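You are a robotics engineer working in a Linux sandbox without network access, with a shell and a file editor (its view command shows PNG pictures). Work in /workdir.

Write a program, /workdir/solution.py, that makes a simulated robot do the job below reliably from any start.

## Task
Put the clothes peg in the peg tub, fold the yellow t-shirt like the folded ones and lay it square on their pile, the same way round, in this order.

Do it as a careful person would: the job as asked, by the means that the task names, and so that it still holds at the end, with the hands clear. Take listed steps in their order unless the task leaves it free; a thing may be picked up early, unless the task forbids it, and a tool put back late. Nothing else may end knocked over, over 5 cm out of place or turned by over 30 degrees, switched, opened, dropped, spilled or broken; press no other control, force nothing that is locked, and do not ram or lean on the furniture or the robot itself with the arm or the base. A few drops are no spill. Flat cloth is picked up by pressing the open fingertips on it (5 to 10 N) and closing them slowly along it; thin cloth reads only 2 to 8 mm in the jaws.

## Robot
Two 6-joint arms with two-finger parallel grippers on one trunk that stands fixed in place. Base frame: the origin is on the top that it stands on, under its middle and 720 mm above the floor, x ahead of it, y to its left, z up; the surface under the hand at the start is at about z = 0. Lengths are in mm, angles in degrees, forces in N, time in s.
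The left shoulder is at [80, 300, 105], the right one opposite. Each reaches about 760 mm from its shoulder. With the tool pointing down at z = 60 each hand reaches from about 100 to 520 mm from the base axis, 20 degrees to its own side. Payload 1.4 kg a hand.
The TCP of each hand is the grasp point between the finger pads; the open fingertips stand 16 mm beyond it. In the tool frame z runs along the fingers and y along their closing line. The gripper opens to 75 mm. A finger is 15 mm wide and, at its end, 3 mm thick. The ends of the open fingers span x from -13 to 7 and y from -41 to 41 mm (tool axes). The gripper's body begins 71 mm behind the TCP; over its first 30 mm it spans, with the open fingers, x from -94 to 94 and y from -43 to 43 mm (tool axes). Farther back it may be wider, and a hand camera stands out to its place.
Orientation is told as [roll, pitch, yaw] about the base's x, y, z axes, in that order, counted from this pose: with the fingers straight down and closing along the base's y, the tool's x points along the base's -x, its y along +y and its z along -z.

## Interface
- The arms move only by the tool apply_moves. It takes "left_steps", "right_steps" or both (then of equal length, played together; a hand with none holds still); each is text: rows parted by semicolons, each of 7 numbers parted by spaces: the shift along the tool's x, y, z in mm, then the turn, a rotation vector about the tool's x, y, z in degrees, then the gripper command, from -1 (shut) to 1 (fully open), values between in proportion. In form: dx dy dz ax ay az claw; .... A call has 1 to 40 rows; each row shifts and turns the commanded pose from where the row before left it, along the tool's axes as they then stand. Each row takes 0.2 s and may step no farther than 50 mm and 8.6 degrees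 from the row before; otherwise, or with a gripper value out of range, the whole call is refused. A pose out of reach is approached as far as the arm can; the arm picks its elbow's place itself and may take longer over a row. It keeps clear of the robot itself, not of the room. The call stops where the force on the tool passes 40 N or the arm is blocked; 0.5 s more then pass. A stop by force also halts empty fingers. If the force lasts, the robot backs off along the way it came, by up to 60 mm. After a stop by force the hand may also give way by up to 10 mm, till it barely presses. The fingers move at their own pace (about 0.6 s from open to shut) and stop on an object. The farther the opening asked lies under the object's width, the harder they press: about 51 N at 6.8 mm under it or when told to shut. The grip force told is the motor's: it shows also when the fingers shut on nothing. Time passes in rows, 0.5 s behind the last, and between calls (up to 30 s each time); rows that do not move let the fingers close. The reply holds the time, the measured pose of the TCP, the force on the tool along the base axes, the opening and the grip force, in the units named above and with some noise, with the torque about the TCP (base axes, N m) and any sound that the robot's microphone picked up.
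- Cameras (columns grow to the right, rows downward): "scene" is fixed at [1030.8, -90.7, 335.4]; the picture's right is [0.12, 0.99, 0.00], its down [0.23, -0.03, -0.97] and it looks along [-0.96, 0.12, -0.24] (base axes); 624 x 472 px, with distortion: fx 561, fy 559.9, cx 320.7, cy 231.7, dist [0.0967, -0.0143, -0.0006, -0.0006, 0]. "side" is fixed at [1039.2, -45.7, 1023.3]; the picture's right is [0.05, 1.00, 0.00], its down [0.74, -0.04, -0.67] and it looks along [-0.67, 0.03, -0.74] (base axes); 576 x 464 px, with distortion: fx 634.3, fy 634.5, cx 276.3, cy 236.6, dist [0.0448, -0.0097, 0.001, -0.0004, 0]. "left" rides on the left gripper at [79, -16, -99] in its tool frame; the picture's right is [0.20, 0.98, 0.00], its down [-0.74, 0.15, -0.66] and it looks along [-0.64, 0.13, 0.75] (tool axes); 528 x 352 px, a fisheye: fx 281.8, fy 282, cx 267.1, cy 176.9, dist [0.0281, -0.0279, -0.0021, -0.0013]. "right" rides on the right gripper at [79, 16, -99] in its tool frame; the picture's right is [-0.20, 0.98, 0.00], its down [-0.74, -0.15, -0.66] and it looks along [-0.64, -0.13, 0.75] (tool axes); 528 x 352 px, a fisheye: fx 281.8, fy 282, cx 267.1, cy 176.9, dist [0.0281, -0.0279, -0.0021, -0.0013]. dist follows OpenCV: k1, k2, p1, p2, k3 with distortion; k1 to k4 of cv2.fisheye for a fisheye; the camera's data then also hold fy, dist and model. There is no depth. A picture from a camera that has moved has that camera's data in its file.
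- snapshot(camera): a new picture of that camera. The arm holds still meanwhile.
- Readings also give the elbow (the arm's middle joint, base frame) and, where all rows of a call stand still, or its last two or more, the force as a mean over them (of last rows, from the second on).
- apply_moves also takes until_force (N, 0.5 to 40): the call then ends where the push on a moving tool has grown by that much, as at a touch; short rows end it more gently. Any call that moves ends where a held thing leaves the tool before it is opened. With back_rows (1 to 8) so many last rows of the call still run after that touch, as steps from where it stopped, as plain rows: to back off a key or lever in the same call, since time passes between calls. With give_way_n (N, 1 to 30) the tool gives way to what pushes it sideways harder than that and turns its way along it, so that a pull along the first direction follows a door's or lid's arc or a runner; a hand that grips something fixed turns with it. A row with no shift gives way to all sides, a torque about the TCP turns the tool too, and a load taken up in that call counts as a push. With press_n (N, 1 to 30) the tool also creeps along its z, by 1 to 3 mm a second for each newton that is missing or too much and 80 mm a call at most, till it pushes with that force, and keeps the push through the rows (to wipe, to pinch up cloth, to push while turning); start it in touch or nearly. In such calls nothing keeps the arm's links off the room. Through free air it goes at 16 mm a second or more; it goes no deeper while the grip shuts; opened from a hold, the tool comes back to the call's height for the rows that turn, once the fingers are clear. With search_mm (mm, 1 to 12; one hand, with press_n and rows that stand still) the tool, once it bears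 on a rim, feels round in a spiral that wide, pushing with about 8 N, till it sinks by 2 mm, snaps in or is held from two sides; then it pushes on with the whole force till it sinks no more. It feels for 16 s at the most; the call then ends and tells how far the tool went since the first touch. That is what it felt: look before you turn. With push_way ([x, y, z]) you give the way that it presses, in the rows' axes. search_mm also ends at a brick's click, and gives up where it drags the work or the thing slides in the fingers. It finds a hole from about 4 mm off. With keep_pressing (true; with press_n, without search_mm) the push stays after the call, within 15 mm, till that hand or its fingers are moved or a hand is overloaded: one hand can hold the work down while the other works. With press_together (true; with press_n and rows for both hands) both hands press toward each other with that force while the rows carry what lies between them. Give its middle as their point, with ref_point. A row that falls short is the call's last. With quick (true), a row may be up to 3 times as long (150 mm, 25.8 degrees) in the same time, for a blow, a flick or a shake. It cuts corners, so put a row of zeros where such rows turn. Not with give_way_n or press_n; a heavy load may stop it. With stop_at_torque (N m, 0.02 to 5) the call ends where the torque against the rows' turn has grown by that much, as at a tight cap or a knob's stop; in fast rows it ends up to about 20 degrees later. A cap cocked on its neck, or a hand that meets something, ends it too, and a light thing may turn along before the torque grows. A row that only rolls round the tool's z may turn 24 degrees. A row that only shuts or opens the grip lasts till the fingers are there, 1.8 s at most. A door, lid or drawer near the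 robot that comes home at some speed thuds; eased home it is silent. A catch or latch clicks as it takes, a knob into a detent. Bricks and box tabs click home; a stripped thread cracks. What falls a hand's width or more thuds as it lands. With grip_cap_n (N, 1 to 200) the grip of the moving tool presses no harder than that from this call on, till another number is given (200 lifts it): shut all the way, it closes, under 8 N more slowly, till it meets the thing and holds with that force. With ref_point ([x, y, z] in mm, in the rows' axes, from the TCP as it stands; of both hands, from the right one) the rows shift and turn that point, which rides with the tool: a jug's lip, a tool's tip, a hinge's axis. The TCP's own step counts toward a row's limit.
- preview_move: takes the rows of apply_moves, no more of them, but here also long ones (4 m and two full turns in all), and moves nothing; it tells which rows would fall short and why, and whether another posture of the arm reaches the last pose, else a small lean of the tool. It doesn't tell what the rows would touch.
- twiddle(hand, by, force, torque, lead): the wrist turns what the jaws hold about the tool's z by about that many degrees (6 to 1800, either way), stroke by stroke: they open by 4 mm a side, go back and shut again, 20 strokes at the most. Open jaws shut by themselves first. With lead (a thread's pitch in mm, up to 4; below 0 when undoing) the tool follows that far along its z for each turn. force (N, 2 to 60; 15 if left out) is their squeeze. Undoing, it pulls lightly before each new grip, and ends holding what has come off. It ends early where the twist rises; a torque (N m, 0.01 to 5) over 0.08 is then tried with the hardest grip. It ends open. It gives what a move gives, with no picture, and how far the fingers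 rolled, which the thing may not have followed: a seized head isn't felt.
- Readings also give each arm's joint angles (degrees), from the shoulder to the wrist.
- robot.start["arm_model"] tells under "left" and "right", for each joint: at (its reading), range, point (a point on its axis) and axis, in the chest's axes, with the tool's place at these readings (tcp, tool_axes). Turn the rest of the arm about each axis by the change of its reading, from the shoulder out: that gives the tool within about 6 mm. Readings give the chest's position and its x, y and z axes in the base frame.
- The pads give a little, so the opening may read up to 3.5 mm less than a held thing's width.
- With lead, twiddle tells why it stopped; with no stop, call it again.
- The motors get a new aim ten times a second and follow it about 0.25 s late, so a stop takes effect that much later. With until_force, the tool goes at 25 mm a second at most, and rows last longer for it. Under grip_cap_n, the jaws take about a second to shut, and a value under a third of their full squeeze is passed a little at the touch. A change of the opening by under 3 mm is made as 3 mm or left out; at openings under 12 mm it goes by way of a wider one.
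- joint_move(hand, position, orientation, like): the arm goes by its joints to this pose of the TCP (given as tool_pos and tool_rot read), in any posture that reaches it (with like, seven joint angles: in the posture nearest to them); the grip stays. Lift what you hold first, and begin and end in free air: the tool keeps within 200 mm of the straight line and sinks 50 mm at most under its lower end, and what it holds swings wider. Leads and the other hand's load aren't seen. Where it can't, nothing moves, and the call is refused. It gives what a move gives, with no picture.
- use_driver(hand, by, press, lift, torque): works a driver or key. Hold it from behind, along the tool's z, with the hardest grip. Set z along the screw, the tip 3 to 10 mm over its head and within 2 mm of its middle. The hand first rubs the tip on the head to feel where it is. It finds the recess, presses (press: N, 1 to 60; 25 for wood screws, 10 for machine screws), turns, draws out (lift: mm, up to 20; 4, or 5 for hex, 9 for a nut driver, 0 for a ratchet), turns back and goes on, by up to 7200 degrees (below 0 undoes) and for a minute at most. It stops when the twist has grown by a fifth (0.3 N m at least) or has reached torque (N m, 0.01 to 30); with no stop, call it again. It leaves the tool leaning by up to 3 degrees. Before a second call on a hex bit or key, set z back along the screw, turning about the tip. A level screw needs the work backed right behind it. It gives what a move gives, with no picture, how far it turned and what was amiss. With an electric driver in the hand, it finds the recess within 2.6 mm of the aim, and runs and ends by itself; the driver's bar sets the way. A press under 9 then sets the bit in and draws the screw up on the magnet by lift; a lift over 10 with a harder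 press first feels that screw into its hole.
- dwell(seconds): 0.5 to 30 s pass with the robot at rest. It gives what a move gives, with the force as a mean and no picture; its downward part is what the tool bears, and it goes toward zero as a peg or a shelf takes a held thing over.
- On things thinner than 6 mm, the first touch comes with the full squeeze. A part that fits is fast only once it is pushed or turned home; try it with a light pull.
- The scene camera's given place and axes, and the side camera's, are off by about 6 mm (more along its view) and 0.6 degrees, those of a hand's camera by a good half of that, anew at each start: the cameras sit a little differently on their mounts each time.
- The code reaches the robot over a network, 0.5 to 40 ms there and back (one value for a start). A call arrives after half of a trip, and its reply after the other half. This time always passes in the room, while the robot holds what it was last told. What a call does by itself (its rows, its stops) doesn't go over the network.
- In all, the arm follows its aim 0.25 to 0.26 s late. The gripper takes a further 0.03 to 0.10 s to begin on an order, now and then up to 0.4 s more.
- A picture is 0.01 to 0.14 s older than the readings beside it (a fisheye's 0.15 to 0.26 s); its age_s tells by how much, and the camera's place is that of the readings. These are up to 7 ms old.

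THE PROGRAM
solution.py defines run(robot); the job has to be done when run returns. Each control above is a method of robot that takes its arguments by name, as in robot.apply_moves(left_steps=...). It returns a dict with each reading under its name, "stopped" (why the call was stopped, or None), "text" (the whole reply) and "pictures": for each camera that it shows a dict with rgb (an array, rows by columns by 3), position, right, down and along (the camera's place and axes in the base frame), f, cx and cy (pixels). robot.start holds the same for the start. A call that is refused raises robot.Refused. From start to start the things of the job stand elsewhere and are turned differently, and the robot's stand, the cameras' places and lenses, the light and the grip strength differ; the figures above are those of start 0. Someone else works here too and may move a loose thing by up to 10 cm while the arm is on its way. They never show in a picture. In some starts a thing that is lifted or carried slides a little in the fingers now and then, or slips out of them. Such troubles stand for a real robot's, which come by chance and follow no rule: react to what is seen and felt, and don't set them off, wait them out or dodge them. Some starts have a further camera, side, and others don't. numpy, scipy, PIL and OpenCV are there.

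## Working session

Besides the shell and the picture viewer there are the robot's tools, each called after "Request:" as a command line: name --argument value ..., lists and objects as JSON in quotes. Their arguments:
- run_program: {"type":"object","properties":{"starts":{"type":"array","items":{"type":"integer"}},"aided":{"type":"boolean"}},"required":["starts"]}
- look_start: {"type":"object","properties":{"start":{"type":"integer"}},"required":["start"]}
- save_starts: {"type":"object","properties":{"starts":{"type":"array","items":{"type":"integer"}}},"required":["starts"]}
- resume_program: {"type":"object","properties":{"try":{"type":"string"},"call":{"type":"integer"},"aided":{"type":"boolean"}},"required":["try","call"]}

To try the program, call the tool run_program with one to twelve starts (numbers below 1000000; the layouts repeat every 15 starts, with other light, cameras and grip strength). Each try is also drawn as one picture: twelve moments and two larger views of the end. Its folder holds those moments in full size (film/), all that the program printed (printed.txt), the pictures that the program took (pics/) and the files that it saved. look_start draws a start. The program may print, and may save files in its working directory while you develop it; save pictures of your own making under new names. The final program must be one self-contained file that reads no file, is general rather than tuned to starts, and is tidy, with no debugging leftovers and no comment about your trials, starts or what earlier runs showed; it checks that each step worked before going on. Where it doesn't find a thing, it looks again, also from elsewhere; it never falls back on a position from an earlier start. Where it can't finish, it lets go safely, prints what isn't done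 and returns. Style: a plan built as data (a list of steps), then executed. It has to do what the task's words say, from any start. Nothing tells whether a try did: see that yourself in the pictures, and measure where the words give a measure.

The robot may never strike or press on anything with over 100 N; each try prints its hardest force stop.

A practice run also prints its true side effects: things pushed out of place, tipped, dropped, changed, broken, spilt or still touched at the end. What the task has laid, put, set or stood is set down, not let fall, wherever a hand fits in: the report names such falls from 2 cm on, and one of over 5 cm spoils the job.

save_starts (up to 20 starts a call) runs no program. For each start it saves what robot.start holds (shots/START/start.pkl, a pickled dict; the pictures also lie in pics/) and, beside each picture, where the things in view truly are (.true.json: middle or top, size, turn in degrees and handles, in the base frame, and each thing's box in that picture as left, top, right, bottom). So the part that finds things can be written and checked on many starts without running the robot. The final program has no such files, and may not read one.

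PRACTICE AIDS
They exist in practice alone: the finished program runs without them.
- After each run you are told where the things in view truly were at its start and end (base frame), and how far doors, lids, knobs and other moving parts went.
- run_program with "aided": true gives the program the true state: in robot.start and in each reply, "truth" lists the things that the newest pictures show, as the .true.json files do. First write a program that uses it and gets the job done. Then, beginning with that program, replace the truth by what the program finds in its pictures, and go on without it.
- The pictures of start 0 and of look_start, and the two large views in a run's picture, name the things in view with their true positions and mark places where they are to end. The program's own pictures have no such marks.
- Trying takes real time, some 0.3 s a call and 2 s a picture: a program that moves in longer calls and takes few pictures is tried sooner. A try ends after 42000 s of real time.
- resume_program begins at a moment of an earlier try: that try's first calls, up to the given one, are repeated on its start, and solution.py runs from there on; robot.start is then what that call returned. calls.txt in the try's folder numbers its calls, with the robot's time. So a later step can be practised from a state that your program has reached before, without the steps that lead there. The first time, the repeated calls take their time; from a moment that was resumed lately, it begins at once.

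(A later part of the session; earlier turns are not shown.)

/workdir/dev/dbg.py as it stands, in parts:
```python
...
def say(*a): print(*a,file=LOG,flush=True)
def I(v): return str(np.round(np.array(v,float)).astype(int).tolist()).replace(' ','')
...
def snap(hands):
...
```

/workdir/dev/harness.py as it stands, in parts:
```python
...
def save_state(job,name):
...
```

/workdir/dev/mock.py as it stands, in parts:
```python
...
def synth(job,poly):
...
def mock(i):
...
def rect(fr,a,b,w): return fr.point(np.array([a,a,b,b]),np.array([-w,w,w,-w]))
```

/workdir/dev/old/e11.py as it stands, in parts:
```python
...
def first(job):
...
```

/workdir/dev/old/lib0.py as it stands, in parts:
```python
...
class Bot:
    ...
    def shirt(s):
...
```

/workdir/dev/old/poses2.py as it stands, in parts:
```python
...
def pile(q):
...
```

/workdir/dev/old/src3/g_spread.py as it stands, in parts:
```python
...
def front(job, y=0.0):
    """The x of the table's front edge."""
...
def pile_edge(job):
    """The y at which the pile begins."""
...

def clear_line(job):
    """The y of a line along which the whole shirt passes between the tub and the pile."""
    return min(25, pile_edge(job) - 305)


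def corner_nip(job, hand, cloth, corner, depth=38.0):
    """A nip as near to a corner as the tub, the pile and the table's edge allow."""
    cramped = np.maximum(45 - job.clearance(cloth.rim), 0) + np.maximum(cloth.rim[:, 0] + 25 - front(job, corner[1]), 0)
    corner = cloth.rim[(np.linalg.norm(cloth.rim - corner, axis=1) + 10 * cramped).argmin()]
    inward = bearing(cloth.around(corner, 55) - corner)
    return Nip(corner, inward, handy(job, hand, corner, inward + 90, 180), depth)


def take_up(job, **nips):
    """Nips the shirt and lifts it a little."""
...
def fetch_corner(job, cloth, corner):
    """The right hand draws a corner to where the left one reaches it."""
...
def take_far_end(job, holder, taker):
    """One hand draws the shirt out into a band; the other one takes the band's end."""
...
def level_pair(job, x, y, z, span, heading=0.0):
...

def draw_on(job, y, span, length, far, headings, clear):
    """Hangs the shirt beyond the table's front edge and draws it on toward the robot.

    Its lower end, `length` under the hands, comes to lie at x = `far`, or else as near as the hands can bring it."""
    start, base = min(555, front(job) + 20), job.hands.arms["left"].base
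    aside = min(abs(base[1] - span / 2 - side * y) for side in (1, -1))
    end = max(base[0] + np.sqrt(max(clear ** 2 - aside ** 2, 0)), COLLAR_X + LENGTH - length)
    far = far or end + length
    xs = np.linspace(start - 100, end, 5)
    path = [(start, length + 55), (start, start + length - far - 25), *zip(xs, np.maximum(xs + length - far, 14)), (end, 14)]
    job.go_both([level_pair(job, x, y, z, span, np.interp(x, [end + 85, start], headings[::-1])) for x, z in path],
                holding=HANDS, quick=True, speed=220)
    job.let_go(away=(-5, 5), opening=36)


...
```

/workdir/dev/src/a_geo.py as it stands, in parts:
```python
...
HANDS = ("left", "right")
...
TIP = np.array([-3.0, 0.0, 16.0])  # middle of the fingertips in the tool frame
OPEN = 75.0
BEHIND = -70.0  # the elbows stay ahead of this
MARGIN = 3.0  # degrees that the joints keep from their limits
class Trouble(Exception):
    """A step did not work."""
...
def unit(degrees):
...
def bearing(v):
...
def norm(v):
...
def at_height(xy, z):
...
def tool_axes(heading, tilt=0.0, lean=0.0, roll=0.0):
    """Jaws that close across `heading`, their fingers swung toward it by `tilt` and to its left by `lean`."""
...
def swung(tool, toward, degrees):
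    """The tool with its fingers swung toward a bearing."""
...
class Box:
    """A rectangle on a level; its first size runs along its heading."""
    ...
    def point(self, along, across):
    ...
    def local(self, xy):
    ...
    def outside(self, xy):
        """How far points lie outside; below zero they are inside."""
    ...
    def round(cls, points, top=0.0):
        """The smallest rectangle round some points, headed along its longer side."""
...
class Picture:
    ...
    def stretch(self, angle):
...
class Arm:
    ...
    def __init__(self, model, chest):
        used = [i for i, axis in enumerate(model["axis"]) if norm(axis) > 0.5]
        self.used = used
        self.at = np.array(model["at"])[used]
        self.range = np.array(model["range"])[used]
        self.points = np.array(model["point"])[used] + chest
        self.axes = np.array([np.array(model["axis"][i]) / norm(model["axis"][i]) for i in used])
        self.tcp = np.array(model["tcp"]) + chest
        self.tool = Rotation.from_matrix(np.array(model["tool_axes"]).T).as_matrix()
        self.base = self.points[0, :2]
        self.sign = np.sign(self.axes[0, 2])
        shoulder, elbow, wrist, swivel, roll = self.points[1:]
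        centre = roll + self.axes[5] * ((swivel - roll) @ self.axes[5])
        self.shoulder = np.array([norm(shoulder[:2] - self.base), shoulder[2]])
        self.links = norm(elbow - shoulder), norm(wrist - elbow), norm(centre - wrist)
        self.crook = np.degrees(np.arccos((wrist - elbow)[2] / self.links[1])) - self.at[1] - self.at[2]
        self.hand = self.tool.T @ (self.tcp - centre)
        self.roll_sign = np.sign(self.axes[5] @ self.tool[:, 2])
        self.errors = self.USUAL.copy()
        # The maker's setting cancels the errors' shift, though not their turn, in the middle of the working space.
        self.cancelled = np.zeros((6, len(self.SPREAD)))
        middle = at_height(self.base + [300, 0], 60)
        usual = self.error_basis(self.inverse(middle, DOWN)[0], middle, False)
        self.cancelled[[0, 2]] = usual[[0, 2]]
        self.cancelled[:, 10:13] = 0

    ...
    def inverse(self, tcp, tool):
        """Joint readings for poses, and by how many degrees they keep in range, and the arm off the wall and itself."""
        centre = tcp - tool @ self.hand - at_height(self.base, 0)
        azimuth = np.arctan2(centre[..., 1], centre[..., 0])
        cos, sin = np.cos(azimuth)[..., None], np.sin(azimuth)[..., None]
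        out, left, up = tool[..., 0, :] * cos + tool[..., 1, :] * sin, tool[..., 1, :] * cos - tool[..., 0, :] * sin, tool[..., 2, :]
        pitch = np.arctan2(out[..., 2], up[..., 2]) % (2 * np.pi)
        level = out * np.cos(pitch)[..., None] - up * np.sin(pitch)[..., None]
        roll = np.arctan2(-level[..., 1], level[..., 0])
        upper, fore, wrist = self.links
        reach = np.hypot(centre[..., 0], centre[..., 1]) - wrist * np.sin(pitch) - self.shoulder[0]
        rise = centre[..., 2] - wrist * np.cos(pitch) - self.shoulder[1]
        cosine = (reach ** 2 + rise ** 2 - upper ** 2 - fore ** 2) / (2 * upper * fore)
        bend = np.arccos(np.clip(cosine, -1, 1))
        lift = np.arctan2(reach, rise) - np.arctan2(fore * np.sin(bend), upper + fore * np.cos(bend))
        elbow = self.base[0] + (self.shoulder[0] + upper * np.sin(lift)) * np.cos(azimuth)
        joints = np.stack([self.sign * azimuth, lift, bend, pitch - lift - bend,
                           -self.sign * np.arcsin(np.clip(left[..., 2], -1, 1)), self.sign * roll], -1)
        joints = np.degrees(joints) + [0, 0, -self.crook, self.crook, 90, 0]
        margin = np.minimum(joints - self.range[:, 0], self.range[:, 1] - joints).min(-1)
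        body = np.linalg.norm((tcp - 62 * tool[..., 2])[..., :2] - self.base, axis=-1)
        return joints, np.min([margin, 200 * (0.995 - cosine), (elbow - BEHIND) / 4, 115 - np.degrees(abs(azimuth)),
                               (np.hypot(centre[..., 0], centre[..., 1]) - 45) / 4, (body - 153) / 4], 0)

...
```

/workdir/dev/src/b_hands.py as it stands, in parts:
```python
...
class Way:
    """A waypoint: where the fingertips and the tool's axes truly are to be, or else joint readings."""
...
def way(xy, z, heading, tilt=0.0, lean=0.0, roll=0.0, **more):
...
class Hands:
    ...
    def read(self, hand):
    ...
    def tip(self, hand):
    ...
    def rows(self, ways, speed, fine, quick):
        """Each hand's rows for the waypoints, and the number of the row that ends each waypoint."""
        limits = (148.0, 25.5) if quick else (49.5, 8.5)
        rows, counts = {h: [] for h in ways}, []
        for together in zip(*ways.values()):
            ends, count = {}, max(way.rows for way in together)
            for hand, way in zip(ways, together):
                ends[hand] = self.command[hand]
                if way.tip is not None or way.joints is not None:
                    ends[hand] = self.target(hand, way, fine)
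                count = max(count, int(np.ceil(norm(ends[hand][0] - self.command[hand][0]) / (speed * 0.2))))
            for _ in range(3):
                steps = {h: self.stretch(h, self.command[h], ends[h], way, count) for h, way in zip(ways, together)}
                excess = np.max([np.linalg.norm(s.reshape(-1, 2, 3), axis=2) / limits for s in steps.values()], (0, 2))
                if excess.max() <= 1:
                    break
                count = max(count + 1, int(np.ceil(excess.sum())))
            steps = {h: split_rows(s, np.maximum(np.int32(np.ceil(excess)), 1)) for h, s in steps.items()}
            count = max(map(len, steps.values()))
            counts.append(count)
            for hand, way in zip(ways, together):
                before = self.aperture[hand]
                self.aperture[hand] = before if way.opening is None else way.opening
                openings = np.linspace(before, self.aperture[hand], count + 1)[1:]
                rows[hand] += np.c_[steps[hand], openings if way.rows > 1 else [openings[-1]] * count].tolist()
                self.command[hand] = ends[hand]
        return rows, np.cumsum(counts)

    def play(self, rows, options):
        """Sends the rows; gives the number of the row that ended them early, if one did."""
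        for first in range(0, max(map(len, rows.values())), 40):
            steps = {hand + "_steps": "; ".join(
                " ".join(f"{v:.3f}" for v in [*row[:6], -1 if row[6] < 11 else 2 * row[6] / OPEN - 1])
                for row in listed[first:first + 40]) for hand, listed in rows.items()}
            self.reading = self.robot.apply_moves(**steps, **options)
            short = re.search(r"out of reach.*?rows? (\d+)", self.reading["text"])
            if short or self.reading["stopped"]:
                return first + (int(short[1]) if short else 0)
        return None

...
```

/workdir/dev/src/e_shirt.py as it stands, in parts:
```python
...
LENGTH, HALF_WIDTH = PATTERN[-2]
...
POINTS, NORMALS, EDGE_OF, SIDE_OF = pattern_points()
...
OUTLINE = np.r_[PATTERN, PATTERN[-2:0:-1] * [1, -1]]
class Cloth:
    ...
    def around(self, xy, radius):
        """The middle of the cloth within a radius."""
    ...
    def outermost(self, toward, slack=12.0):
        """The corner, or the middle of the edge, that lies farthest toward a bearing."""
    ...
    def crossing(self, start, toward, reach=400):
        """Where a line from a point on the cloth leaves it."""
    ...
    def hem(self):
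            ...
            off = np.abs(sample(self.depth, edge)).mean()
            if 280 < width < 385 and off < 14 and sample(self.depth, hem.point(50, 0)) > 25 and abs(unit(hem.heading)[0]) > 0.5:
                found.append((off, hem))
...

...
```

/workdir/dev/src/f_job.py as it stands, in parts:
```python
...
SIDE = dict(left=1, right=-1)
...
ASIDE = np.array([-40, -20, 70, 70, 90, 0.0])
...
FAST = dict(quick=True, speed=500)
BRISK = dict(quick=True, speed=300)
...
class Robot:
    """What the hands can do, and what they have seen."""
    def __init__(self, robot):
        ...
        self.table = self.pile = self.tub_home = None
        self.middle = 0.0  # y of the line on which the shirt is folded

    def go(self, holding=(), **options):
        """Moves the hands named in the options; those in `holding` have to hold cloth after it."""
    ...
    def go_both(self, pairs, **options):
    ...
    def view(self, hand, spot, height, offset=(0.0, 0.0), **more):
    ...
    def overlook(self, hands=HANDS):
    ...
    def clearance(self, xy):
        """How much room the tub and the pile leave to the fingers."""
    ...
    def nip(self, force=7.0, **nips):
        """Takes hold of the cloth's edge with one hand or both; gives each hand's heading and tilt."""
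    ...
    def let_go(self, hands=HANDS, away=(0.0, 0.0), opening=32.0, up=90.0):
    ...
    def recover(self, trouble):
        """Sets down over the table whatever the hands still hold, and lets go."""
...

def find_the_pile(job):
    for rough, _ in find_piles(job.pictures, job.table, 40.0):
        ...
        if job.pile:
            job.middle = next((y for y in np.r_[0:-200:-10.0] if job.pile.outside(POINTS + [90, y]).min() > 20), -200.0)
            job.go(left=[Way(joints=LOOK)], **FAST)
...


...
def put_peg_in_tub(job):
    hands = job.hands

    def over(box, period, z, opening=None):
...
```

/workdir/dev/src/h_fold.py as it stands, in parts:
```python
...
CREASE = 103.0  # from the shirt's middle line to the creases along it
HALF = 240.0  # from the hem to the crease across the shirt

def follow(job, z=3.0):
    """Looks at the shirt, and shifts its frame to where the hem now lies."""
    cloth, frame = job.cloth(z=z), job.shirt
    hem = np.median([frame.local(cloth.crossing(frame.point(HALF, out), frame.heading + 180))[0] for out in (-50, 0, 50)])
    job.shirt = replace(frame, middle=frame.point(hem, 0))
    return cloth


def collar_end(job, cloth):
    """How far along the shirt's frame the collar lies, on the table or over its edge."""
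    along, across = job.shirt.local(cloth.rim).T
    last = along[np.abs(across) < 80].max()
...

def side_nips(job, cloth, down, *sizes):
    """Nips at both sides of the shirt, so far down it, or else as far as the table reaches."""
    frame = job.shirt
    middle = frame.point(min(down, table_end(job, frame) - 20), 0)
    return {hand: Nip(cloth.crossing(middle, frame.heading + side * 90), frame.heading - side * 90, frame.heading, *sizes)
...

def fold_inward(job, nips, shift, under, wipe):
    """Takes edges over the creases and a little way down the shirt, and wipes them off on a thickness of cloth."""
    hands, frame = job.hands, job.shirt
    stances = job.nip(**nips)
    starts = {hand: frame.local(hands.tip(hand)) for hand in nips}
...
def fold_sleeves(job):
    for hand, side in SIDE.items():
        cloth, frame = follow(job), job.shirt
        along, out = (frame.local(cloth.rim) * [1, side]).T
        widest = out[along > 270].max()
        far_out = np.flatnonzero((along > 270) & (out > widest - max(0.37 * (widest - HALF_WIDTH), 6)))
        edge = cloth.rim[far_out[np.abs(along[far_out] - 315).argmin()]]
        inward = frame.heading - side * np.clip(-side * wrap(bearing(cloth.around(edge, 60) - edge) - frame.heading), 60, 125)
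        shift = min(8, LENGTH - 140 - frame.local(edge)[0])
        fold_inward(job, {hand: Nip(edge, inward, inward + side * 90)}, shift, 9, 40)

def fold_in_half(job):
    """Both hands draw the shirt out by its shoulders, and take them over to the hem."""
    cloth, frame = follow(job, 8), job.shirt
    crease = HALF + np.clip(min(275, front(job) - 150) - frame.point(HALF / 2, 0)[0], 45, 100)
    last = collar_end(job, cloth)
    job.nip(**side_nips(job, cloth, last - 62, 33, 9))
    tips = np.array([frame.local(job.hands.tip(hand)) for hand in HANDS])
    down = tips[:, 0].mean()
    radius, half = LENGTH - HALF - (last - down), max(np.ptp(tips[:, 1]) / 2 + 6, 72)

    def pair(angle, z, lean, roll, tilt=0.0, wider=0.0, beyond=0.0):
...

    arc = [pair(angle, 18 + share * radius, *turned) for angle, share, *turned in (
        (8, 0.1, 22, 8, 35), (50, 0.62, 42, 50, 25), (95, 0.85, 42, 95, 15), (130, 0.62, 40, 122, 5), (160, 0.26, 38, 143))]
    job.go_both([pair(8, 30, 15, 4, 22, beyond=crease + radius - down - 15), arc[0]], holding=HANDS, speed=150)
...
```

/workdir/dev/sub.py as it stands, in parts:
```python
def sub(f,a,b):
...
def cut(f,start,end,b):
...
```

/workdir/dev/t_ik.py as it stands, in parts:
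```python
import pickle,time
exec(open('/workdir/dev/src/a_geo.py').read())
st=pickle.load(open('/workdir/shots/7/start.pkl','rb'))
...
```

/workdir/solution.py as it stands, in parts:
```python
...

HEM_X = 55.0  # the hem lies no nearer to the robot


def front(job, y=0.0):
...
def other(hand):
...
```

```bash
cd /workdir; mkdir -p dev/old/src4; cp dev/src/*.py dev/old/src4/; cat > /tmp/e.py <<'E'
exec(open('/workdir/dev/sub.py').read())
sub('a_geo.py',"        self.errors = self.USUAL.copy()\n","        self.errors = self.USUAL.copy()\n        self.shut = False  # a shut gripper may come nearer to the arm's own column\n")
sub('a_geo.py',"(body - 153) / 4], 0)","(body - (116 if self.shut else 153)) / 4], 0)")
sub('b_hands.py',"""                ends[hand] = self.command[hand]
                if way.tip""","""                ends[hand] = self.command[hand]
                self.arms[hand].shut = max(self.aperture[hand], way.opening or 0) < SHUT
                if way.tip""")
sub('b_hands.py',"row[6] < 11 else","row[6] < SHUT else")
sub('b_hands.py',"""                self.command[hand] = ends[hand]
        return""","""                self.command[hand], self.arms[hand].shut = ends[hand], False
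        return""")
sub('a_geo.py',"OPEN = 75.0\n","OPEN, SHUT = 75.0, 11.0\n")
f='/workdir/dev/src/g_spread.py'; s=open(f).read()
s=s[:s.index('def draw_on')]+'''def nearest_x(job, y, span, clear):
    """How near to the robot a pair of hands can come."""
    base = job.hands.arms["left"].base
    aside = min(abs(base[1] - span / 2 - side * y) for side in (1, -1))
    return max(base[0] + np.sqrt(max(clear ** 2 - aside ** 2, 0)), HEM_X + 15)


def draw_on(job, y, span, length, end, far, headings, dragged):
    """Hangs the shirt beyond the table's front edge and draws it on, till the hands are at x = `end`.

    Its lower end, `length` under the hands, comes to lie at x = `far`; what is then over is laid in a pleat."""
    start, slack = min(555, front(job) + 20), end + length - far
    xs = np.linspace(start - 100, end, 5)
    path = [(start, length + 55), (start, start + length - far - dragged),
            *zip(xs, np.maximum(xs + length - far - (dragged - 25) * np.linspace(0.8, 0, 5), 14))]
    if slack > 50 and headings[1]:
        path[-1:] = (end + 10, slack + 15), (end + 25 + slack / 2, 20 + slack / 2)
    job.go_both([level_pair(job, x, y, z, span, np.interp(x, [end + 85, start], headings[::-1])) for x, z in path + [(end, 14)]],
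                holding=HANDS, quick=True, speed=220)


def ends_line(job):
    """The y about which a shirt that is held by two ends clears the pile."""
    return min(25, pile_edge(job) - 305)


def lay_by_ends(job, span, holder):
    """Lays down the shirt that hangs by two ends; if these lie too close together, `holder` takes another one first."""
    y = ends_line(job)
    if span < 460:
        job.go(**{holder: [Way(opening=OPEN), Way(), Way(joints=ASIDE)]}, **FAST)
        take_far_end(job, other(holder))
        span = stretch(job, 350, y, 420, 0, 30, 26)
    draw_on(job, y, span, 370, nearest_x(job, y, span, 185), front(job) - 50, (0, 0), 25)
    job.let_go(away=(-5, 5), opening=36)
    return "ends"


def lay_from_heap(job, cloth, holder):
    """One hand takes the corner farthest to the right, and the other one the end that then trails."""
    corner = cloth.outermost(-90, 1)
    if job.hands.arms[holder].radius(corner) > 540:
        cloth, corner = fetch_corner(job, other(holder), cloth, corner)
    job.go(**{other(holder): [Way(joints=ASIDE)]}, **FAST)
    take_up(job, **{holder: corner_nip(job, holder, cloth, corner)})
    take_far_end(job, holder)
    return lay_by_ends(job, stretch(job, 350, ends_line(job), 420, 0, 30, 26), holder)


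def lay_by_corners(job, cloth, corners):
    """Takes the shirt by two corners; their span tells whether they are the hem's."""
    corners = sorted(corners, key=lambda xy: -xy[1])
    take_up(job, **{hand: corner_nip(job, hand, cloth, corner, 34) for hand, corner in zip(HANDS, corners)})
    span = stretch(job, 350, ends_line(job), 420, 0, 30, 26)
    return lay_by_hem(job) if 285 < span < 365 else lay_by_ends(job, span, "left")


def lay_by_hem(job):
    """Lays down the shirt that hangs by its hem, with the collar away from the robot, and folds the corners in."""
    hands = job.hands
    span = stretch(job, min(555, front(job) + 20), job.middle, LENGTH + 35, 95, 15, 15)
    end = nearest_x(job, job.middle, span, 135)
    job.pleat = max(end + LENGTH - 15 - front(job, job.middle) - OVERHANG, 0)
    draw_on(job, job.middle, span, LENGTH - 15, end, end + LENGTH - 15 - job.pleat, (95, 150), 110)
    middle = (hands.tip("left") + hands.tip("right"))[:2] / 2
    job.shirt = Box(middle - [15, 0], 0.0, np.zeros(2))
    for hand in HANDS:
        turn_in_corner(job, hand, span / 2)
    return "hem"


def turn_in_corner(job, hand, out):
    """A hand takes the corner that it holds over the crease, slantwise, so as not to pull at the sleeve."""
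    radius, side = out - CREASE, SIDE[hand]

    def at(angle, z, beyond=0.0, **more):
        share = angle / 180
        along, across = 15 + 22 * share, CREASE + radius * unit(angle)[0] - beyond
        return Way(at_height(job.shirt.point(along, side * across), z),
                   swung(swung(tool_axes(-side * (150 + 25 * share)), -side * 90, 25 * share), 180, 15 * share), **more)

    job.go(**{hand: [at(45, 12 + 0.55 * radius), at(90, 12 + 0.85 * radius), at(135, 16 + 0.55 * radius), at(180, 22)]},
           holding=[hand], speed=150)
    job.go(**{hand: [at(180, 20, opening=24), at(180, 24, 8), at(180, 85, 5), way((240, side * 190), 190, -side * 120)]}, **BRISK)


def table_end(job, frame):
    """How far the table reaches along the shirt."""
    return (front(job, frame.middle[1]) - frame.middle[0]) / unit(frame.heading)[0]


def lies_spread(job, cloth):
    """Whether the shirt lies at its full width and length, with both shoulders out."""
    frame = job.shirt
    along, across = frame.local(cloth.rim).T
    last = along[np.abs(across) < 80].max()
    widths = [side * frame.local(cloth.crossing(frame.point(last - down, 0), frame.heading + side * 90))[1]
              for down in (70, 140, 210) for side in (1, -1)]
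    return min(widths) > 135 and last > min(LENGTH - job.pleat - 30, table_end(job, frame) - 15)


def loose_corner(cloth, keeper):
    """Of the corners that a lay by two ends has left lying beyond them, the one farthest from the keeper's end."""
    ends = np.array([cloth.outermost(toward, 1) for toward in (-100, 100)])
    tips = [tip for tip in cloth.tips() if tip[0] > ends[:, 0].mean() + 55 and np.linalg.norm(ends - tip, axis=1).min() > 90]
    return max(tips, key=lambda tip: tip @ unit(-SIDE[keeper] * 70), default=None)


def next_lay(job, cloth, laid, keeper):
    if laid == "hem" and cloth.face > 0:
        return lay_by_corners(job, cloth, [cloth.outermost(toward, 1) for toward in (70, -70)])
    if laid == "ends":
        hem, corner = cloth.hem(), loose_corner(cloth, keeper)
        if hem:
            take_up(job, **{hand: corner_nip(job, hand, cloth, hem.point(0, -side * hem.size[1] / 2), 34) for hand, side in SIDE.items()})
            return lay_by_hem(job)
        if corner is not None:
            return lay_by_corners(job, cloth, [corner, cloth.outermost(SIDE[keeper] * 100, 1)])
    return lay_from_heap(job, cloth, "left" if laid == "hem" else "right")


def spread_shirt(job):
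    """A lay by two ends frees the hem; a lay by the hem spreads the rest."""
    laid = None
    for attempt in range(12):
        cloth = job.cloth()
        if laid == "hem" and cloth.face > 0 and lies_spread(job, cloth):
            return
        try:
            laid = next_lay(job, cloth, laid, "left" if attempt % 3 == 0 else "right")
        except Trouble as trouble:
            laid = None
            job.recover(trouble)
    raise Trouble("the t-shirt couldn't be spread out")
'''
s=s.replace("HEM_X = 55.0  # the hem lies no nearer to the robot\n","HEM_X = 55.0  # the hem lies no nearer to the robot\nOVERHANG = 30.0  # the collar lies no farther beyond the table's edge\n")
open(f,'w').write(s)
sub('e_shirt.py',"abs(unit(hem.heading)[0]) > 0.5","unit(hem.heading)[0] < -0.7")
sub('f_job.py',"        self.middle = 0.0  # y of the line on which the shirt is folded\n","        self.middle = 0.0  # y of the line on which the shirt is folded\n        self.pleat = 0.0  # by how much a pleat shortens the shirt\n")
cut('h_fold.py','def follow','def side_nips','''def follow(job, z=3.0):
    """Looks at the shirt; gives it with its frame, which begins where the hem would lie without the pleat."""
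    cloth, frame = job.cloth(z=z), job.shirt
    hem = np.median([frame.local(cloth.crossing(frame.point(HALF, out), frame.heading + 180))[0] for out in (-50, 0, 50)])
    along, across = frame.local(cloth.rim).T
    last = along[np.abs(across) < 80].max()
    last = last if last < table_end(job, frame) - 8 else max(last, hem + LENGTH - job.pleat)
    return cloth, replace(frame, middle=frame.point(last - LENGTH, 0))


''')
sub('h_fold.py','''def side_nips(job, cloth, down, *sizes):
    """Nips at both sides of the shirt, so far down it, or else as far as the table reaches."""
    frame = job.shirt
''','''def side_nips(job, cloth, frame, down, *sizes):
    """Nips at both sides of the shirt, so far along it, or else as far as the table reaches."""
''')
sub('h_fold.py','def fold_inward(job, nips,','def fold_inward(job, frame, nips,')
sub('h_fold.py','    hands, frame = job.hands, job.shirt\n','    hands = job.hands\n')
sub('h_fold.py','cloth, frame = follow(job), job.shirt','cloth, frame = follow(job)')
sub('h_fold.py','fold_inward(job, {hand:','fold_inward(job, frame, {hand:')
sub('h_fold.py','''    cloth, frame = follow(job, 8), job.shirt
    crease = HALF + np.clip(min(275, front(job) - 150) - frame.point(HALF / 2, 0)[0], 45, 100)
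    last = collar_end(job, cloth)
    job.nip(**side_nips(job, cloth, last - 62, 33, 9))
''','''    cloth, frame = follow(job, 8)
    crease = HALF + max(min(275, front(job) - 150) - frame.point(HALF / 2, 0)[0], job.pleat + 30)
    job.nip(**side_nips(job, cloth, frame, LENGTH - 62, 33, 9))
''')
sub('h_fold.py','radius, half = LENGTH - HALF - (last - down), max','radius, half = down - HALF, max')
sub('h_fold.py','''    arc = [pair(angle, 18 + share * radius, *turned) for angle, share, *turned in (
        (8, 0.1, 22, 8, 35),''','''    first = np.degrees(np.arccos(np.clip((585 - frame.point(crease, 0)[0]) / radius, 0.7, 0.99)))
    arc = [pair(angle, 18 + share * radius, *turned) for angle, share, *turned in (
        (first, 0.8 * unit(first)[1], 22, 8, 35),''')
E
cat dev/sub.py; python3 /tmp/e.py; cat dev/harness.py | head -80; cat dev/t_mock.py
```

```text
def sub(f,a,b):
    f='/workdir/dev/src/'+f; s=open(f).read(); assert s.count(a)==1,(f,s.count(a),a); open(f,'w').write(s.replace(a,b))
def cut(f,start,end,b):
    f='/workdir/dev/src/'+f; s=open(f).read(); i=s.index(start); j=s.index(end,i+1) if end else len(s); open(f,'w').write(s[:i]+b+s[j:])

# ---- dev harness: steps with saved states
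RESUME=None
def pack(v): return ('Box',v.__dict__) if isinstance(v,Box) else v
def unpack(v): return Box(**v[1]) if isinstance(v,tuple) and len(v)==2 and isinstance(v[0],str) and v[0]=='Box' else v
def save_state(job,name):
    h=job.hands
    st=dict(start={k:v for k,v in h.robot.start.items() if k in('arm_model','chest position')},errors={k:a.errors for k,a in h.arms.items()},
            command=h.command,settled=h.settled,lag=h.lag,aperture=h.aperture,mounts=h.mounts,ncall=NCALL[0],things=dict(THINGS),
            attrs={k:pack(v) for k,v in job.__dict__.items() if k not in('hands','pics','pictures')})
    pickle.dump(st,open(f'state_{NCALL[0]:03d}_{name}.pkl','wb'))
def make_job(robot,cls):
    if RESUME is None: return cls(Spy(robot))
    import base64,zlib
    st=pickle.loads(zlib.decompress(base64.b64decode(RESUME))); THINGS.update(st['things']); NCALL[0]=st['ncall']
    spy=Spy(robot,{**st['start'],**robot.start,'pictures':{h:dict(rgb=0,position=[0]*3,right=[0]*3,down=[0]*3,along=[0]*3,f=1,cx=1,cy=1) for h in HANDS}})
    if 'left_tool_pos' not in spy.start: spy.start.update({k:v for k,v in robot.dwell(seconds=0.5).items() if k!='pictures'}); NCALL[0]+=1; note(spy.start)
    job=cls(spy); h=job.hands
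    for k in HANDS: h.arms[k].errors=st['errors'][k]
    h.command,h.settled,h.lag,h.aperture,h.mounts=st['command'],st['settled'],st['lag'],st['aperture'],st['mounts']; job.__dict__.update({k:unpack(v) for k,v in st['attrs'].items()})
    return job
def play(robot,steps):
    job=make_job(robot,Robot)
    try:
        for f in steps:
            say('==',f.__name__); f(job); save_state(job,f.__name__)
    except Exception:
        import traceback; say('FAILED',traceback.format_exc()[-700:])
    finally: dump(job)
exec(open('/workdir/dev/mock.py').read())
UP=OUTLINE*[-1,1]+[LENGTH,0]
for i in map(int,sys.argv[1:]):
    job=mock(i); print('layout',i)
    fr=Box(np.array([front(job)-60,job.middle]),180,np.array([0,340.])); poly=fr.point(*np.minimum(UP,[300,999]).T)
    job.cloth=lambda *a,**k:(job.overlook(),synth(job,poly))[1]
    _s=stretch
    def stretch(job,x,y,z,h,*a): job.go_both([level_pair(job,380,y,320,290,h),level_pair(job,x,y,z,312,h)],**BRISK); return 312
    lay_by_hem(job,job.cloth(),fr); fr=job.shirt; print(' hem',I(fr.middle))
    poly=fr.point(*UP.T); fold_sleeves(job)
    poly=rect(fr,0,LENGTH,100); fold_in_half(job); x=job.hands.tip('left')[0]
    p=Box(np.array([fr.middle[0]+120+np.clip(min(275,front(job)-150)-fr.middle[0]-120,45,100),job.middle]),0,np.array([240,210.])); print(' pack',I(p.middle)); poly=p.corners(); _c=course; L=[]
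    def course(*a): r=_c(*a); L.append((a[2:],r)); return r
    lay_on_pile(job); course=_c; print(' along,bend',L[-1][0],'err',round(L[-1][1][1][-1].heading-job.pile.heading),'gap',round(min(q.outside([60,300]) for q in L[-1][1][1])),' t',round(job.hands.robot.t))
```

```bash
cd /workdir; cat > dev/t_mock.py <<'E'
exec(open('/workdir/dev/mock.py').read())
UP=OUTLINE*[-1,1]+[LENGTH,0]
for i in map(int,sys.argv[1:]):
    job=mock(i); print('layout',i)
    job.cloth=lambda *a,**k:(job.overlook(),synth(job,poly))[1]
    fr=Box(np.array([front(job)-60,job.middle]),180,np.array([0,340.])); poly=fr.point(*np.minimum(UP,[300,999]).T)
    def stretch(job,x,y,z,h,*a): job.go_both([level_pair(job,380,y,320,290,h),level_pair(job,x,y,z,312,h)],**BRISK); return 322
    c=job.cloth(); print(' hem?',c.hem() is not None, next_lay(job,c,'ends','right')); fr=job.shirt; print(' hem',I(fr.middle),'pleat',round(job.pleat))
    fr=replace(fr,middle=fr.point(-job.pleat,0)); poly=fr.point(*np.maximum(UP,[job.pleat,-999]).T); print(' spread',lies_spread(job,job.cloth())); fold_sleeves(job)
    poly=rect(fr,job.pleat,LENGTH,100); fold_in_half(job); x=job.hands.tip('left')[0]
    p=Box(np.array([fr.middle[0]+120+max(min(275,front(job)-150)-fr.middle[0]-120,job.pleat+30),job.middle]),0,np.array([240,210.])); print(' pack',I(p.middle)); poly=p.corners(); _c=course; L=[]
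    def course(*a): r=_c(*a); L.append((a[2:],r)); return r
    lay_on_pile(job); course=_c; print(' along,bend',L[-1][0],'err',round(L[-1][1][1][-1].heading-job.pile.heading),'gap',round(min(q.outside([60,300]) for q in L[-1][1][1])),' t',round(job.hands.robot.t))
E
python3 dev/t_mock.py 0 1 7 10 14 2>&1 | cut -c1-220 | tail -50
cat > dev/x1.py <<'E'

SNAP=('fold_in_half','lay_on_pile','turn_in')
LAY=np.array([(222,584),(256,515),(237,533),(198,532),(244,624),(213,570),(315,529),(285,341),(264,559),(301,643),(177,630),(290,500),(208,552),(345,590),(323,239)])
def layout(): return int(np.linalg.norm(LAY-np.array(next(t for n,t in THINGS.items() if n.startswith('folded'))['centre'][:2]),axis=1).argmin())
_nl=next_lay; NL=[0]; MAXL=4
def next_lay(job,c,laid,k):
    h=c.hem(); NL[0]+=1; say('fit',laid,'face',c.face,'hem',h and (I(h.middle),round(h.heading),round(h.size[1])))
    if NL[0]>MAXL: raise SystemError('enough')
    if laid=='ends': save_state(job,'ends')
    return _nl(job,c,laid,k)
_rec=Robot.recover
def recover(job,t): say('RECOVER',t); _rec(job,t)
Robot.recover=recover
_fp=find_pack
def find_pack(job):
    c,p=_fp(job); o=p.outside(c.rim); say('pack',I(p.middle),round(p.heading),I(p.size),'out',I([o.min(),o.max()]),'badge',c.badge is not None and I(p.local(c.badge))); return c,p
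def look(job):
    spot=at_height(job.pile.middle,job.pile.top)
    for off in ((0,0),(90,-150)): job.view('left',spot,330,off,opening=OPEN)
    job.overlook(); snap(job.hands)
    t=THINGS['yellow t-shirt']; say('end',{k:v for k,v in t.items() if k not in('box','name')})
_st=stretch
def stretch(job,*a):
    s=_st(job,*a); say('span',round(s)); return s
_lp=lay_on_pile
def lay_on_pile(job):
    v=[(55,130),(90,130),(35,200)][layout()%3]; say('variant',v); _lp(job,*v)
E
python3 dev/mk.py x1.py "look_round find_the_pile put_peg_in_tub make_room spread_shirt fold_sleeves fold_in_half lay_on_pile look"
```

```text
   turn_in_corner margin -5 jump 7
 hem? True hem
 hem [55, 0] pleat 0
 spread True
   fold_inward left way2 [370, -50, 20] shift 0 turn 12
   fold_inward left way3 [362, -64, 81] shift 0 turn 20
   fold_inward right way3 [364, 63, 81] shift 0 turn 20
 pack [275, 0]
   lay_on_pile left way6 [221, 589, 103] shift 0 turn 12
   lay_on_pile left way7 [208, 661, 93] shift 0 turn 16
   lay_on_pile left way0 [208, 661, 87] shift 0 turn 16
   lay_on_pile left way1 [207, 666, 87] shift 0 turn 16
   lay_on_pile left way2 [199, 706, 88] shift 0 turn 20
   lay_on_pile left way3 [199, 706, 159] shift 0 turn 30
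 along,bend (np.float64(4.0), np.float64(10.0)) err 0 gap 78  t 76
layout 1
   draw_on left way6 [70, 161, 18] shift 0 turn 26
   draw_on left way7 [70, 161, 14] shift 0 turn 26
   draw_on right way6 [70, -161, 18] shift 0 turn 26
   draw_on right way7 [70, -161, 14] shift 0 turn 26
   draw_on margin -6 jump 14
   turn_in_corner left way0 [75, 144, 44] shift 0 turn 16
   turn_in_corner margin -2 jump 7
   turn_in_corner right way0 [75, -144, 44] shift 0 turn 16
   turn_in_corner margin -5 jump 7
 hem? True hem
 hem [55, 0] pleat 18
 spread True
   fold_inward left way3 [344, -64, 81] shift 0 turn 18
   fold_inward right way3 [346, 63, 81] shift 0 turn 18
 pack [275, 0]
   lay_on_pile left way3 [222, 636, 159] shift 0 turn 22
 along,bend (np.float64(24.0), np.float64(20.0)) err 0 gap 89  t 76
layout 7
   draw_on right way6 [162, -201, 115] shift 25 turn 14
   draw_on right way8 [152, -201, 14] shift 0 turn 30
   draw_on margin -4 jump 14
   turn_in_corner right way0 [157, -184, 44] shift 0 turn 16
   turn_in_corner margin -2 jump 6
 hem? True hem
 hem [137, -40] pleat 100
 spread True
Traceback (most recent call last):
  File "/workdir/dev/t_mock.py", line 9, in <module>
    fr=replace(fr,middle=fr.point(-job.pleat,0)); poly=fr.point(*np.maximum(UP,[job.pleat,-999]).T); print(' spread',lies_spread(job,job.cloth())); fold_sleeves(job)
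                                                                                                                                                    ~~~~~~~~~~~~^^^^^
  File "<string>", line 1513, in fold_sleeves
  File "<string>", line 1487, in fold_inward
  File "<string>", line 1058, in nip
Trouble: the cloth lies too close to the tub or the pile
```

```bash
cd /workdir; grep -n "within_reach\|margin" dev/mock.py | cut -c1-220; cat > /tmp/e.py <<'E'
exec(open('/workdir/dev/sub.py').read())
sub('f_job.py',"job.middle = next((y for y in np.r_[0:-200:-10.0] if job.pile.outside(POINTS + [90, y]).min() > 20), -200.0)","job.middle = clear_line(job)")
sub('f_job.py',"def find_the_pile(job):",'''def clear_line(job):
    """The y about which the spread shirt, and the fingers at its sleeve, clear the pile."""
    outline = np.minimum(POINTS, [LENGTH, 215]) * [-1, 1] + [min(540, front(job) + 30), 0]
    return next((y for y in np.r_[0:-200:-10.0] if job.pile.outside(outline + [0, y]).min() > 45), -200.0)


def find_the_pile(job):''')
E
python3 /tmp/e.py; grep -n "middle" dev/mock.py | cut -c1-250
```

```text
31:            tcp=w.tip-w.tool@TIP; p,R=self.arms[h].within_reach(tcp,w.tool); d=norm(p-tcp); a=np.degrees(norm(rotation_vector(R@w.tool.T)))
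34:    if W[:,0].min()<0.5 or W[:,1].max()>30: print('  ',f.f_code.co_name,'margin',round(W[:,0].min()),'jump',round(W[:,1].max()))
47:    job.middle=next((y for y in np.r_[0:-200:-10.0] if job.pile.outside(POINTS + [90, y]).min() > 20), -200.0)
```

```bash
cd /workdir; sed -n 8,36p dev/mock.py | cut -c1-260; sed -i '47s/.*/    job.middle=clear_line(job)/' dev/mock.py; sed -i '31s/tcp=w.tip-w.tool@TIP;/tcp=w.tip-w.tool@TIP; self.arms[h].shut=max(self.aperture[h],w.opening or 0)<SHUT;/' dev/mock.py;  python3 dev/t_mock.py 1 7 10 14 2>&1 | cut -c1-220 | tail -70
```

```text
        s.start={**ST['start'],**s.read(),'pictures':{h:dict(rgb=0,position=[0]*3,right=[0]*3,down=[0]*3,along=[0]*3,f=1,cx=1,cy=1) for h in HANDS}}
    def read(s):
        r=dict(text='',stopped=None,clock=s.t)
        for h in HANDS:
            p,R=s.pose[h]; j=np.zeros(7); j[s.A[h].used]=s.A[h].inverse(p,R)[0]
            r.update({h+'_tool_pos':p,h+'_tool_rot':Rotation.from_matrix(R@DOWN).as_euler('xyz',degrees=True),h+'_joint angles':j,h+'_opening':s.op[h]})
        return r
    def apply_moves(s,**k):
        for h in HANDS:
            for row in k.get(h+'_steps','').split(';'):
                if not row.strip(): continue
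                v=np.array(row.split(),float); p,R=s.pose[h]; j0=s.A[h].inverse(p,R)[0]
                s.pose[h]=p+R@v[:3],R@Rotation.from_rotvec(v[3:6],degrees=True).as_matrix(); s.op[h]=max((v[6]+1)*37.5,2.5)
                j,m=s.A[h].inverse(*s.pose[h]); s.worst.append((float(m),np.abs(j-j0).max()))
        s.t+=0.5+0.2*max(len(k.get(h+'_steps','').split(';')) for h in HANDS); return s.read()
_mv=Hands.move
def mv(self,ways,**k):
    f=sys._getframe(1)
    while f.f_code.co_name in('go','go_both'): f=f.f_back
    self.robot.worst=[]
    for h,L in ways.items():
        for i,w in enumerate(L):
            if w.tip is None: continue
            tcp=w.tip-w.tool@TIP; p,R=self.arms[h].within_reach(tcp,w.tool); d=norm(p-tcp); a=np.degrees(norm(rotation_vector(R@w.tool.T)))
            if d>3 or a>ANG: print(f'   {f.f_code.co_name} {h} way{i} {I(w.tip)} shift {d:.0f} turn {a:.0f}')
    ok=_mv(self,ways,**k); W=np.array(self.robot.worst)
    if W[:,0].min()<0.5 or W[:,1].max()>30: print('  ',f.f_code.co_name,'margin',round(W[:,0].min()),'jump',round(W[:,1].max()))
    return ok
Hands.move=mv; ANG=float(os.environ.get('ANG',12))
layout 1
   draw_on margin -6 jump 14
   turn_in_corner margin -2 jump 7
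   turn_in_corner margin -5 jump 7
 hem? True hem
 hem [55, 0] pleat 18
 spread True
   fold_inward left way3 [344, -64, 81] shift 0 turn 18
   fold_inward right way3 [346, 63, 81] shift 0 turn 18
 pack [275, 0]
   lay_on_pile left way3 [222, 636, 159] shift 0 turn 22
 along,bend (np.float64(24.0), np.float64(20.0)) err 0 gap 89  t 76
layout 7
   draw_on right way6 [186, -231, 139] shift 5 turn 0
   draw_on margin -3 jump 17
   turn_in_corner right way3 [198, -115, 22] shift 0 turn 18
   turn_in_corner margin -2 jump 4
   turn_in_corner right way0 [198, -115, 20] shift 0 turn 18
   turn_in_corner right way1 [198, -107, 24] shift 0 turn 16
   turn_in_corner right way2 [198, -110, 85] shift 0 turn 17
 hem? True hem
 hem [161, -70] pleat 124
 spread True
   fold_inward left way1 [368, 33, 109] shift 0 turn 12
   fold_inward left way2 [371, -52, 82] shift 0 turn 20
   fold_inward left way3 [372, -87, 23] shift 0 turn 18
   fold_inward left way0 [372, -87, 18] shift 0 turn 18
   fold_inward left way1 [370, -90, 18] shift 0 turn 18
   fold_inward left way2 [352, -121, 20] shift 0 turn 24
   fold_inward left way3 [344, -135, 81] shift 0 turn 30
   nip margin 3 jump 32
   fold_in_half right way4 [266, -156, 24] shift 0 turn 17
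   fold_in_half right way1 [266, -178, 32] shift 0 turn 21
   fold_in_half right way2 [266, -196, 75] shift 0 turn 13
 pack [311, -70]
   lay_on_pile left way3 [314, 466, 159] shift 0 turn 22
 along,bend (np.float64(-24.0), np.float64(-50.0)) err 0 gap 72  t 76
layout 10
   draw_on margin -6 jump 11
   turn_in_corner margin -2 jump 7
   turn_in_corner margin -5 jump 7
 hem? True hem
 hem [55, 0] pleat 68
 spread True
   fold_inward left way3 [294, -64, 81] shift 0 turn 16
Traceback (most recent call last):
  File "/workdir/dev/t_mock.py", line 9, in <module>
    fr=replace(fr,middle=fr.point(-job.pleat,0)); poly=fr.point(*np.maximum(UP,[job.pleat,-999]).T); print(' spread',lies_spread(job,job.cloth())); fold_sleeves(job)
                                                                                                                                                    ~~~~~~~~~~~~^^^^^
  File "<string>", line 1519, in fold_sleeves
  File "<string>", line 1493, in fold_inward
  File "<string>", line 1058, in nip
Trouble: the cloth lies too close to the tub or the pile
```

```bash
cd /workdir; cat > /tmp/e.py <<'E'
exec(open('/workdir/dev/sub.py').read())
cut('g_spread.py','def corner_nip','    inward = bearing(cloth.around(corner','''def cramped(job, xy):
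    """By how much the tub, the pile and the table's edge leave too little room for a nip at some points."""
    return np.maximum(45 - job.clearance(xy), 0) + np.maximum(xy[:, 0] + 25 - front(job, xy[:, 1]), 0)


def corner_nip(job, hand, cloth, corner, depth=38.0):
    corner = cloth.rim[(np.linalg.norm(cloth.rim - corner, axis=1) + 10 * cramped(job, cloth.rim)).argmin()]
''')
cut('h_fold.py','        far_out =','        inward = frame','''        short = np.maximum(widest - max(0.37 * (widest - HALF_WIDTH), 6) - out, 0)
        edge = cloth.rim[(np.abs(along - 315) + 8 * short + 20 * cramped(job, cloth.rim)).argmin()]
''')
E
python3 /tmp/e.py; python3 dev/t_mock.py 10 14 2>&1 | cut -c1-220 | grep -v "margin -[0-6] " | tail -70; python3 dev/mk.py x1.py "look_round find_the_pile put_peg_in_tub make_room spread_shirt fold_sleeves fold_in_half lay_on_pile look"
```

```text
layout 10
 hem? True hem
 hem [55, 0] pleat 68
 spread True
   fold_inward left way3 [294, -64, 81] shift 0 turn 16
   fold_inward right way3 [278, 50, 81] shift 0 turn 14
 pack [275, 0]
   lay_on_pile left way5 [215, 554, 121] shift 0 turn 14
   lay_on_pile left way6 [184, 632, 105] shift 0 turn 16
   lay_on_pile left way7 [146, 711, 93] shift 0 turn 20
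   lay_on_pile left way0 [146, 711, 87] shift 0 turn 20
   lay_on_pile left way1 [146, 716, 87] shift 0 turn 20
   lay_on_pile left way2 [149, 756, 88] shift 0 turn 26
   lay_on_pile left way3 [149, 756, 159] shift 0 turn 34
 along,bend (np.float64(-32.0), np.float64(60.0)) err 0 gap 52  t 78
layout 14
   draw_on right way4 [302, -291, 216] shift 0 turn 19
   draw_on right way5 [249, -291, 180] shift 10 turn 22
   draw_on right way6 [205, -291, 158] shift 5 turn 19
   draw_on right way7 [291, -291, 91] shift 0 turn 23
   draw_on right way8 [195, -291, 14] shift 0 turn 20
   draw_on margin -10 jump 23
   turn_in_corner right way0 [200, -274, 44] shift 0 turn 31
   turn_in_corner right way1 [206, -233, 61] shift 0 turn 31
   turn_in_corner right way2 [211, -192, 48] shift 0 turn 32
   turn_in_corner right way3 [217, -175, 22] shift 0 turn 42
   turn_in_corner right way0 [217, -175, 20] shift 0 turn 42
   turn_in_corner right way1 [217, -167, 24] shift 0 turn 39
   turn_in_corner right way2 [217, -170, 85] shift 0 turn 40
 hem? True hem
 hem [180, -130] pleat 143
 spread True
   fold_inward left way1 [359, -27, 104] shift 0 turn 16
   fold_inward left way2 [361, -107, 79] shift 0 turn 26
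   fold_inward left way3 [363, -140, 23] shift 0 turn 28
   fold_inward left way0 [363, -140, 18] shift 0 turn 28
   fold_inward left way1 [361, -143, 18] shift 0 turn 28
   fold_inward left way2 [343, -175, 20] shift 0 turn 34
   fold_inward left way3 [335, -188, 81] shift 0 turn 40
   fold_in_half right way3 [295, -216, 64] shift 0 turn 32
   fold_in_half right way4 [285, -216, 24] shift 0 turn 41
   fold_in_half right way1 [285, -238, 32] shift 0 turn 44
   fold_in_half right way2 [285, -256, 75] shift 0 turn 34
 pack [330, -130]
 along,bend (np.float64(4.0), np.float64(0.0)) err 0 gap 137  t 77
```

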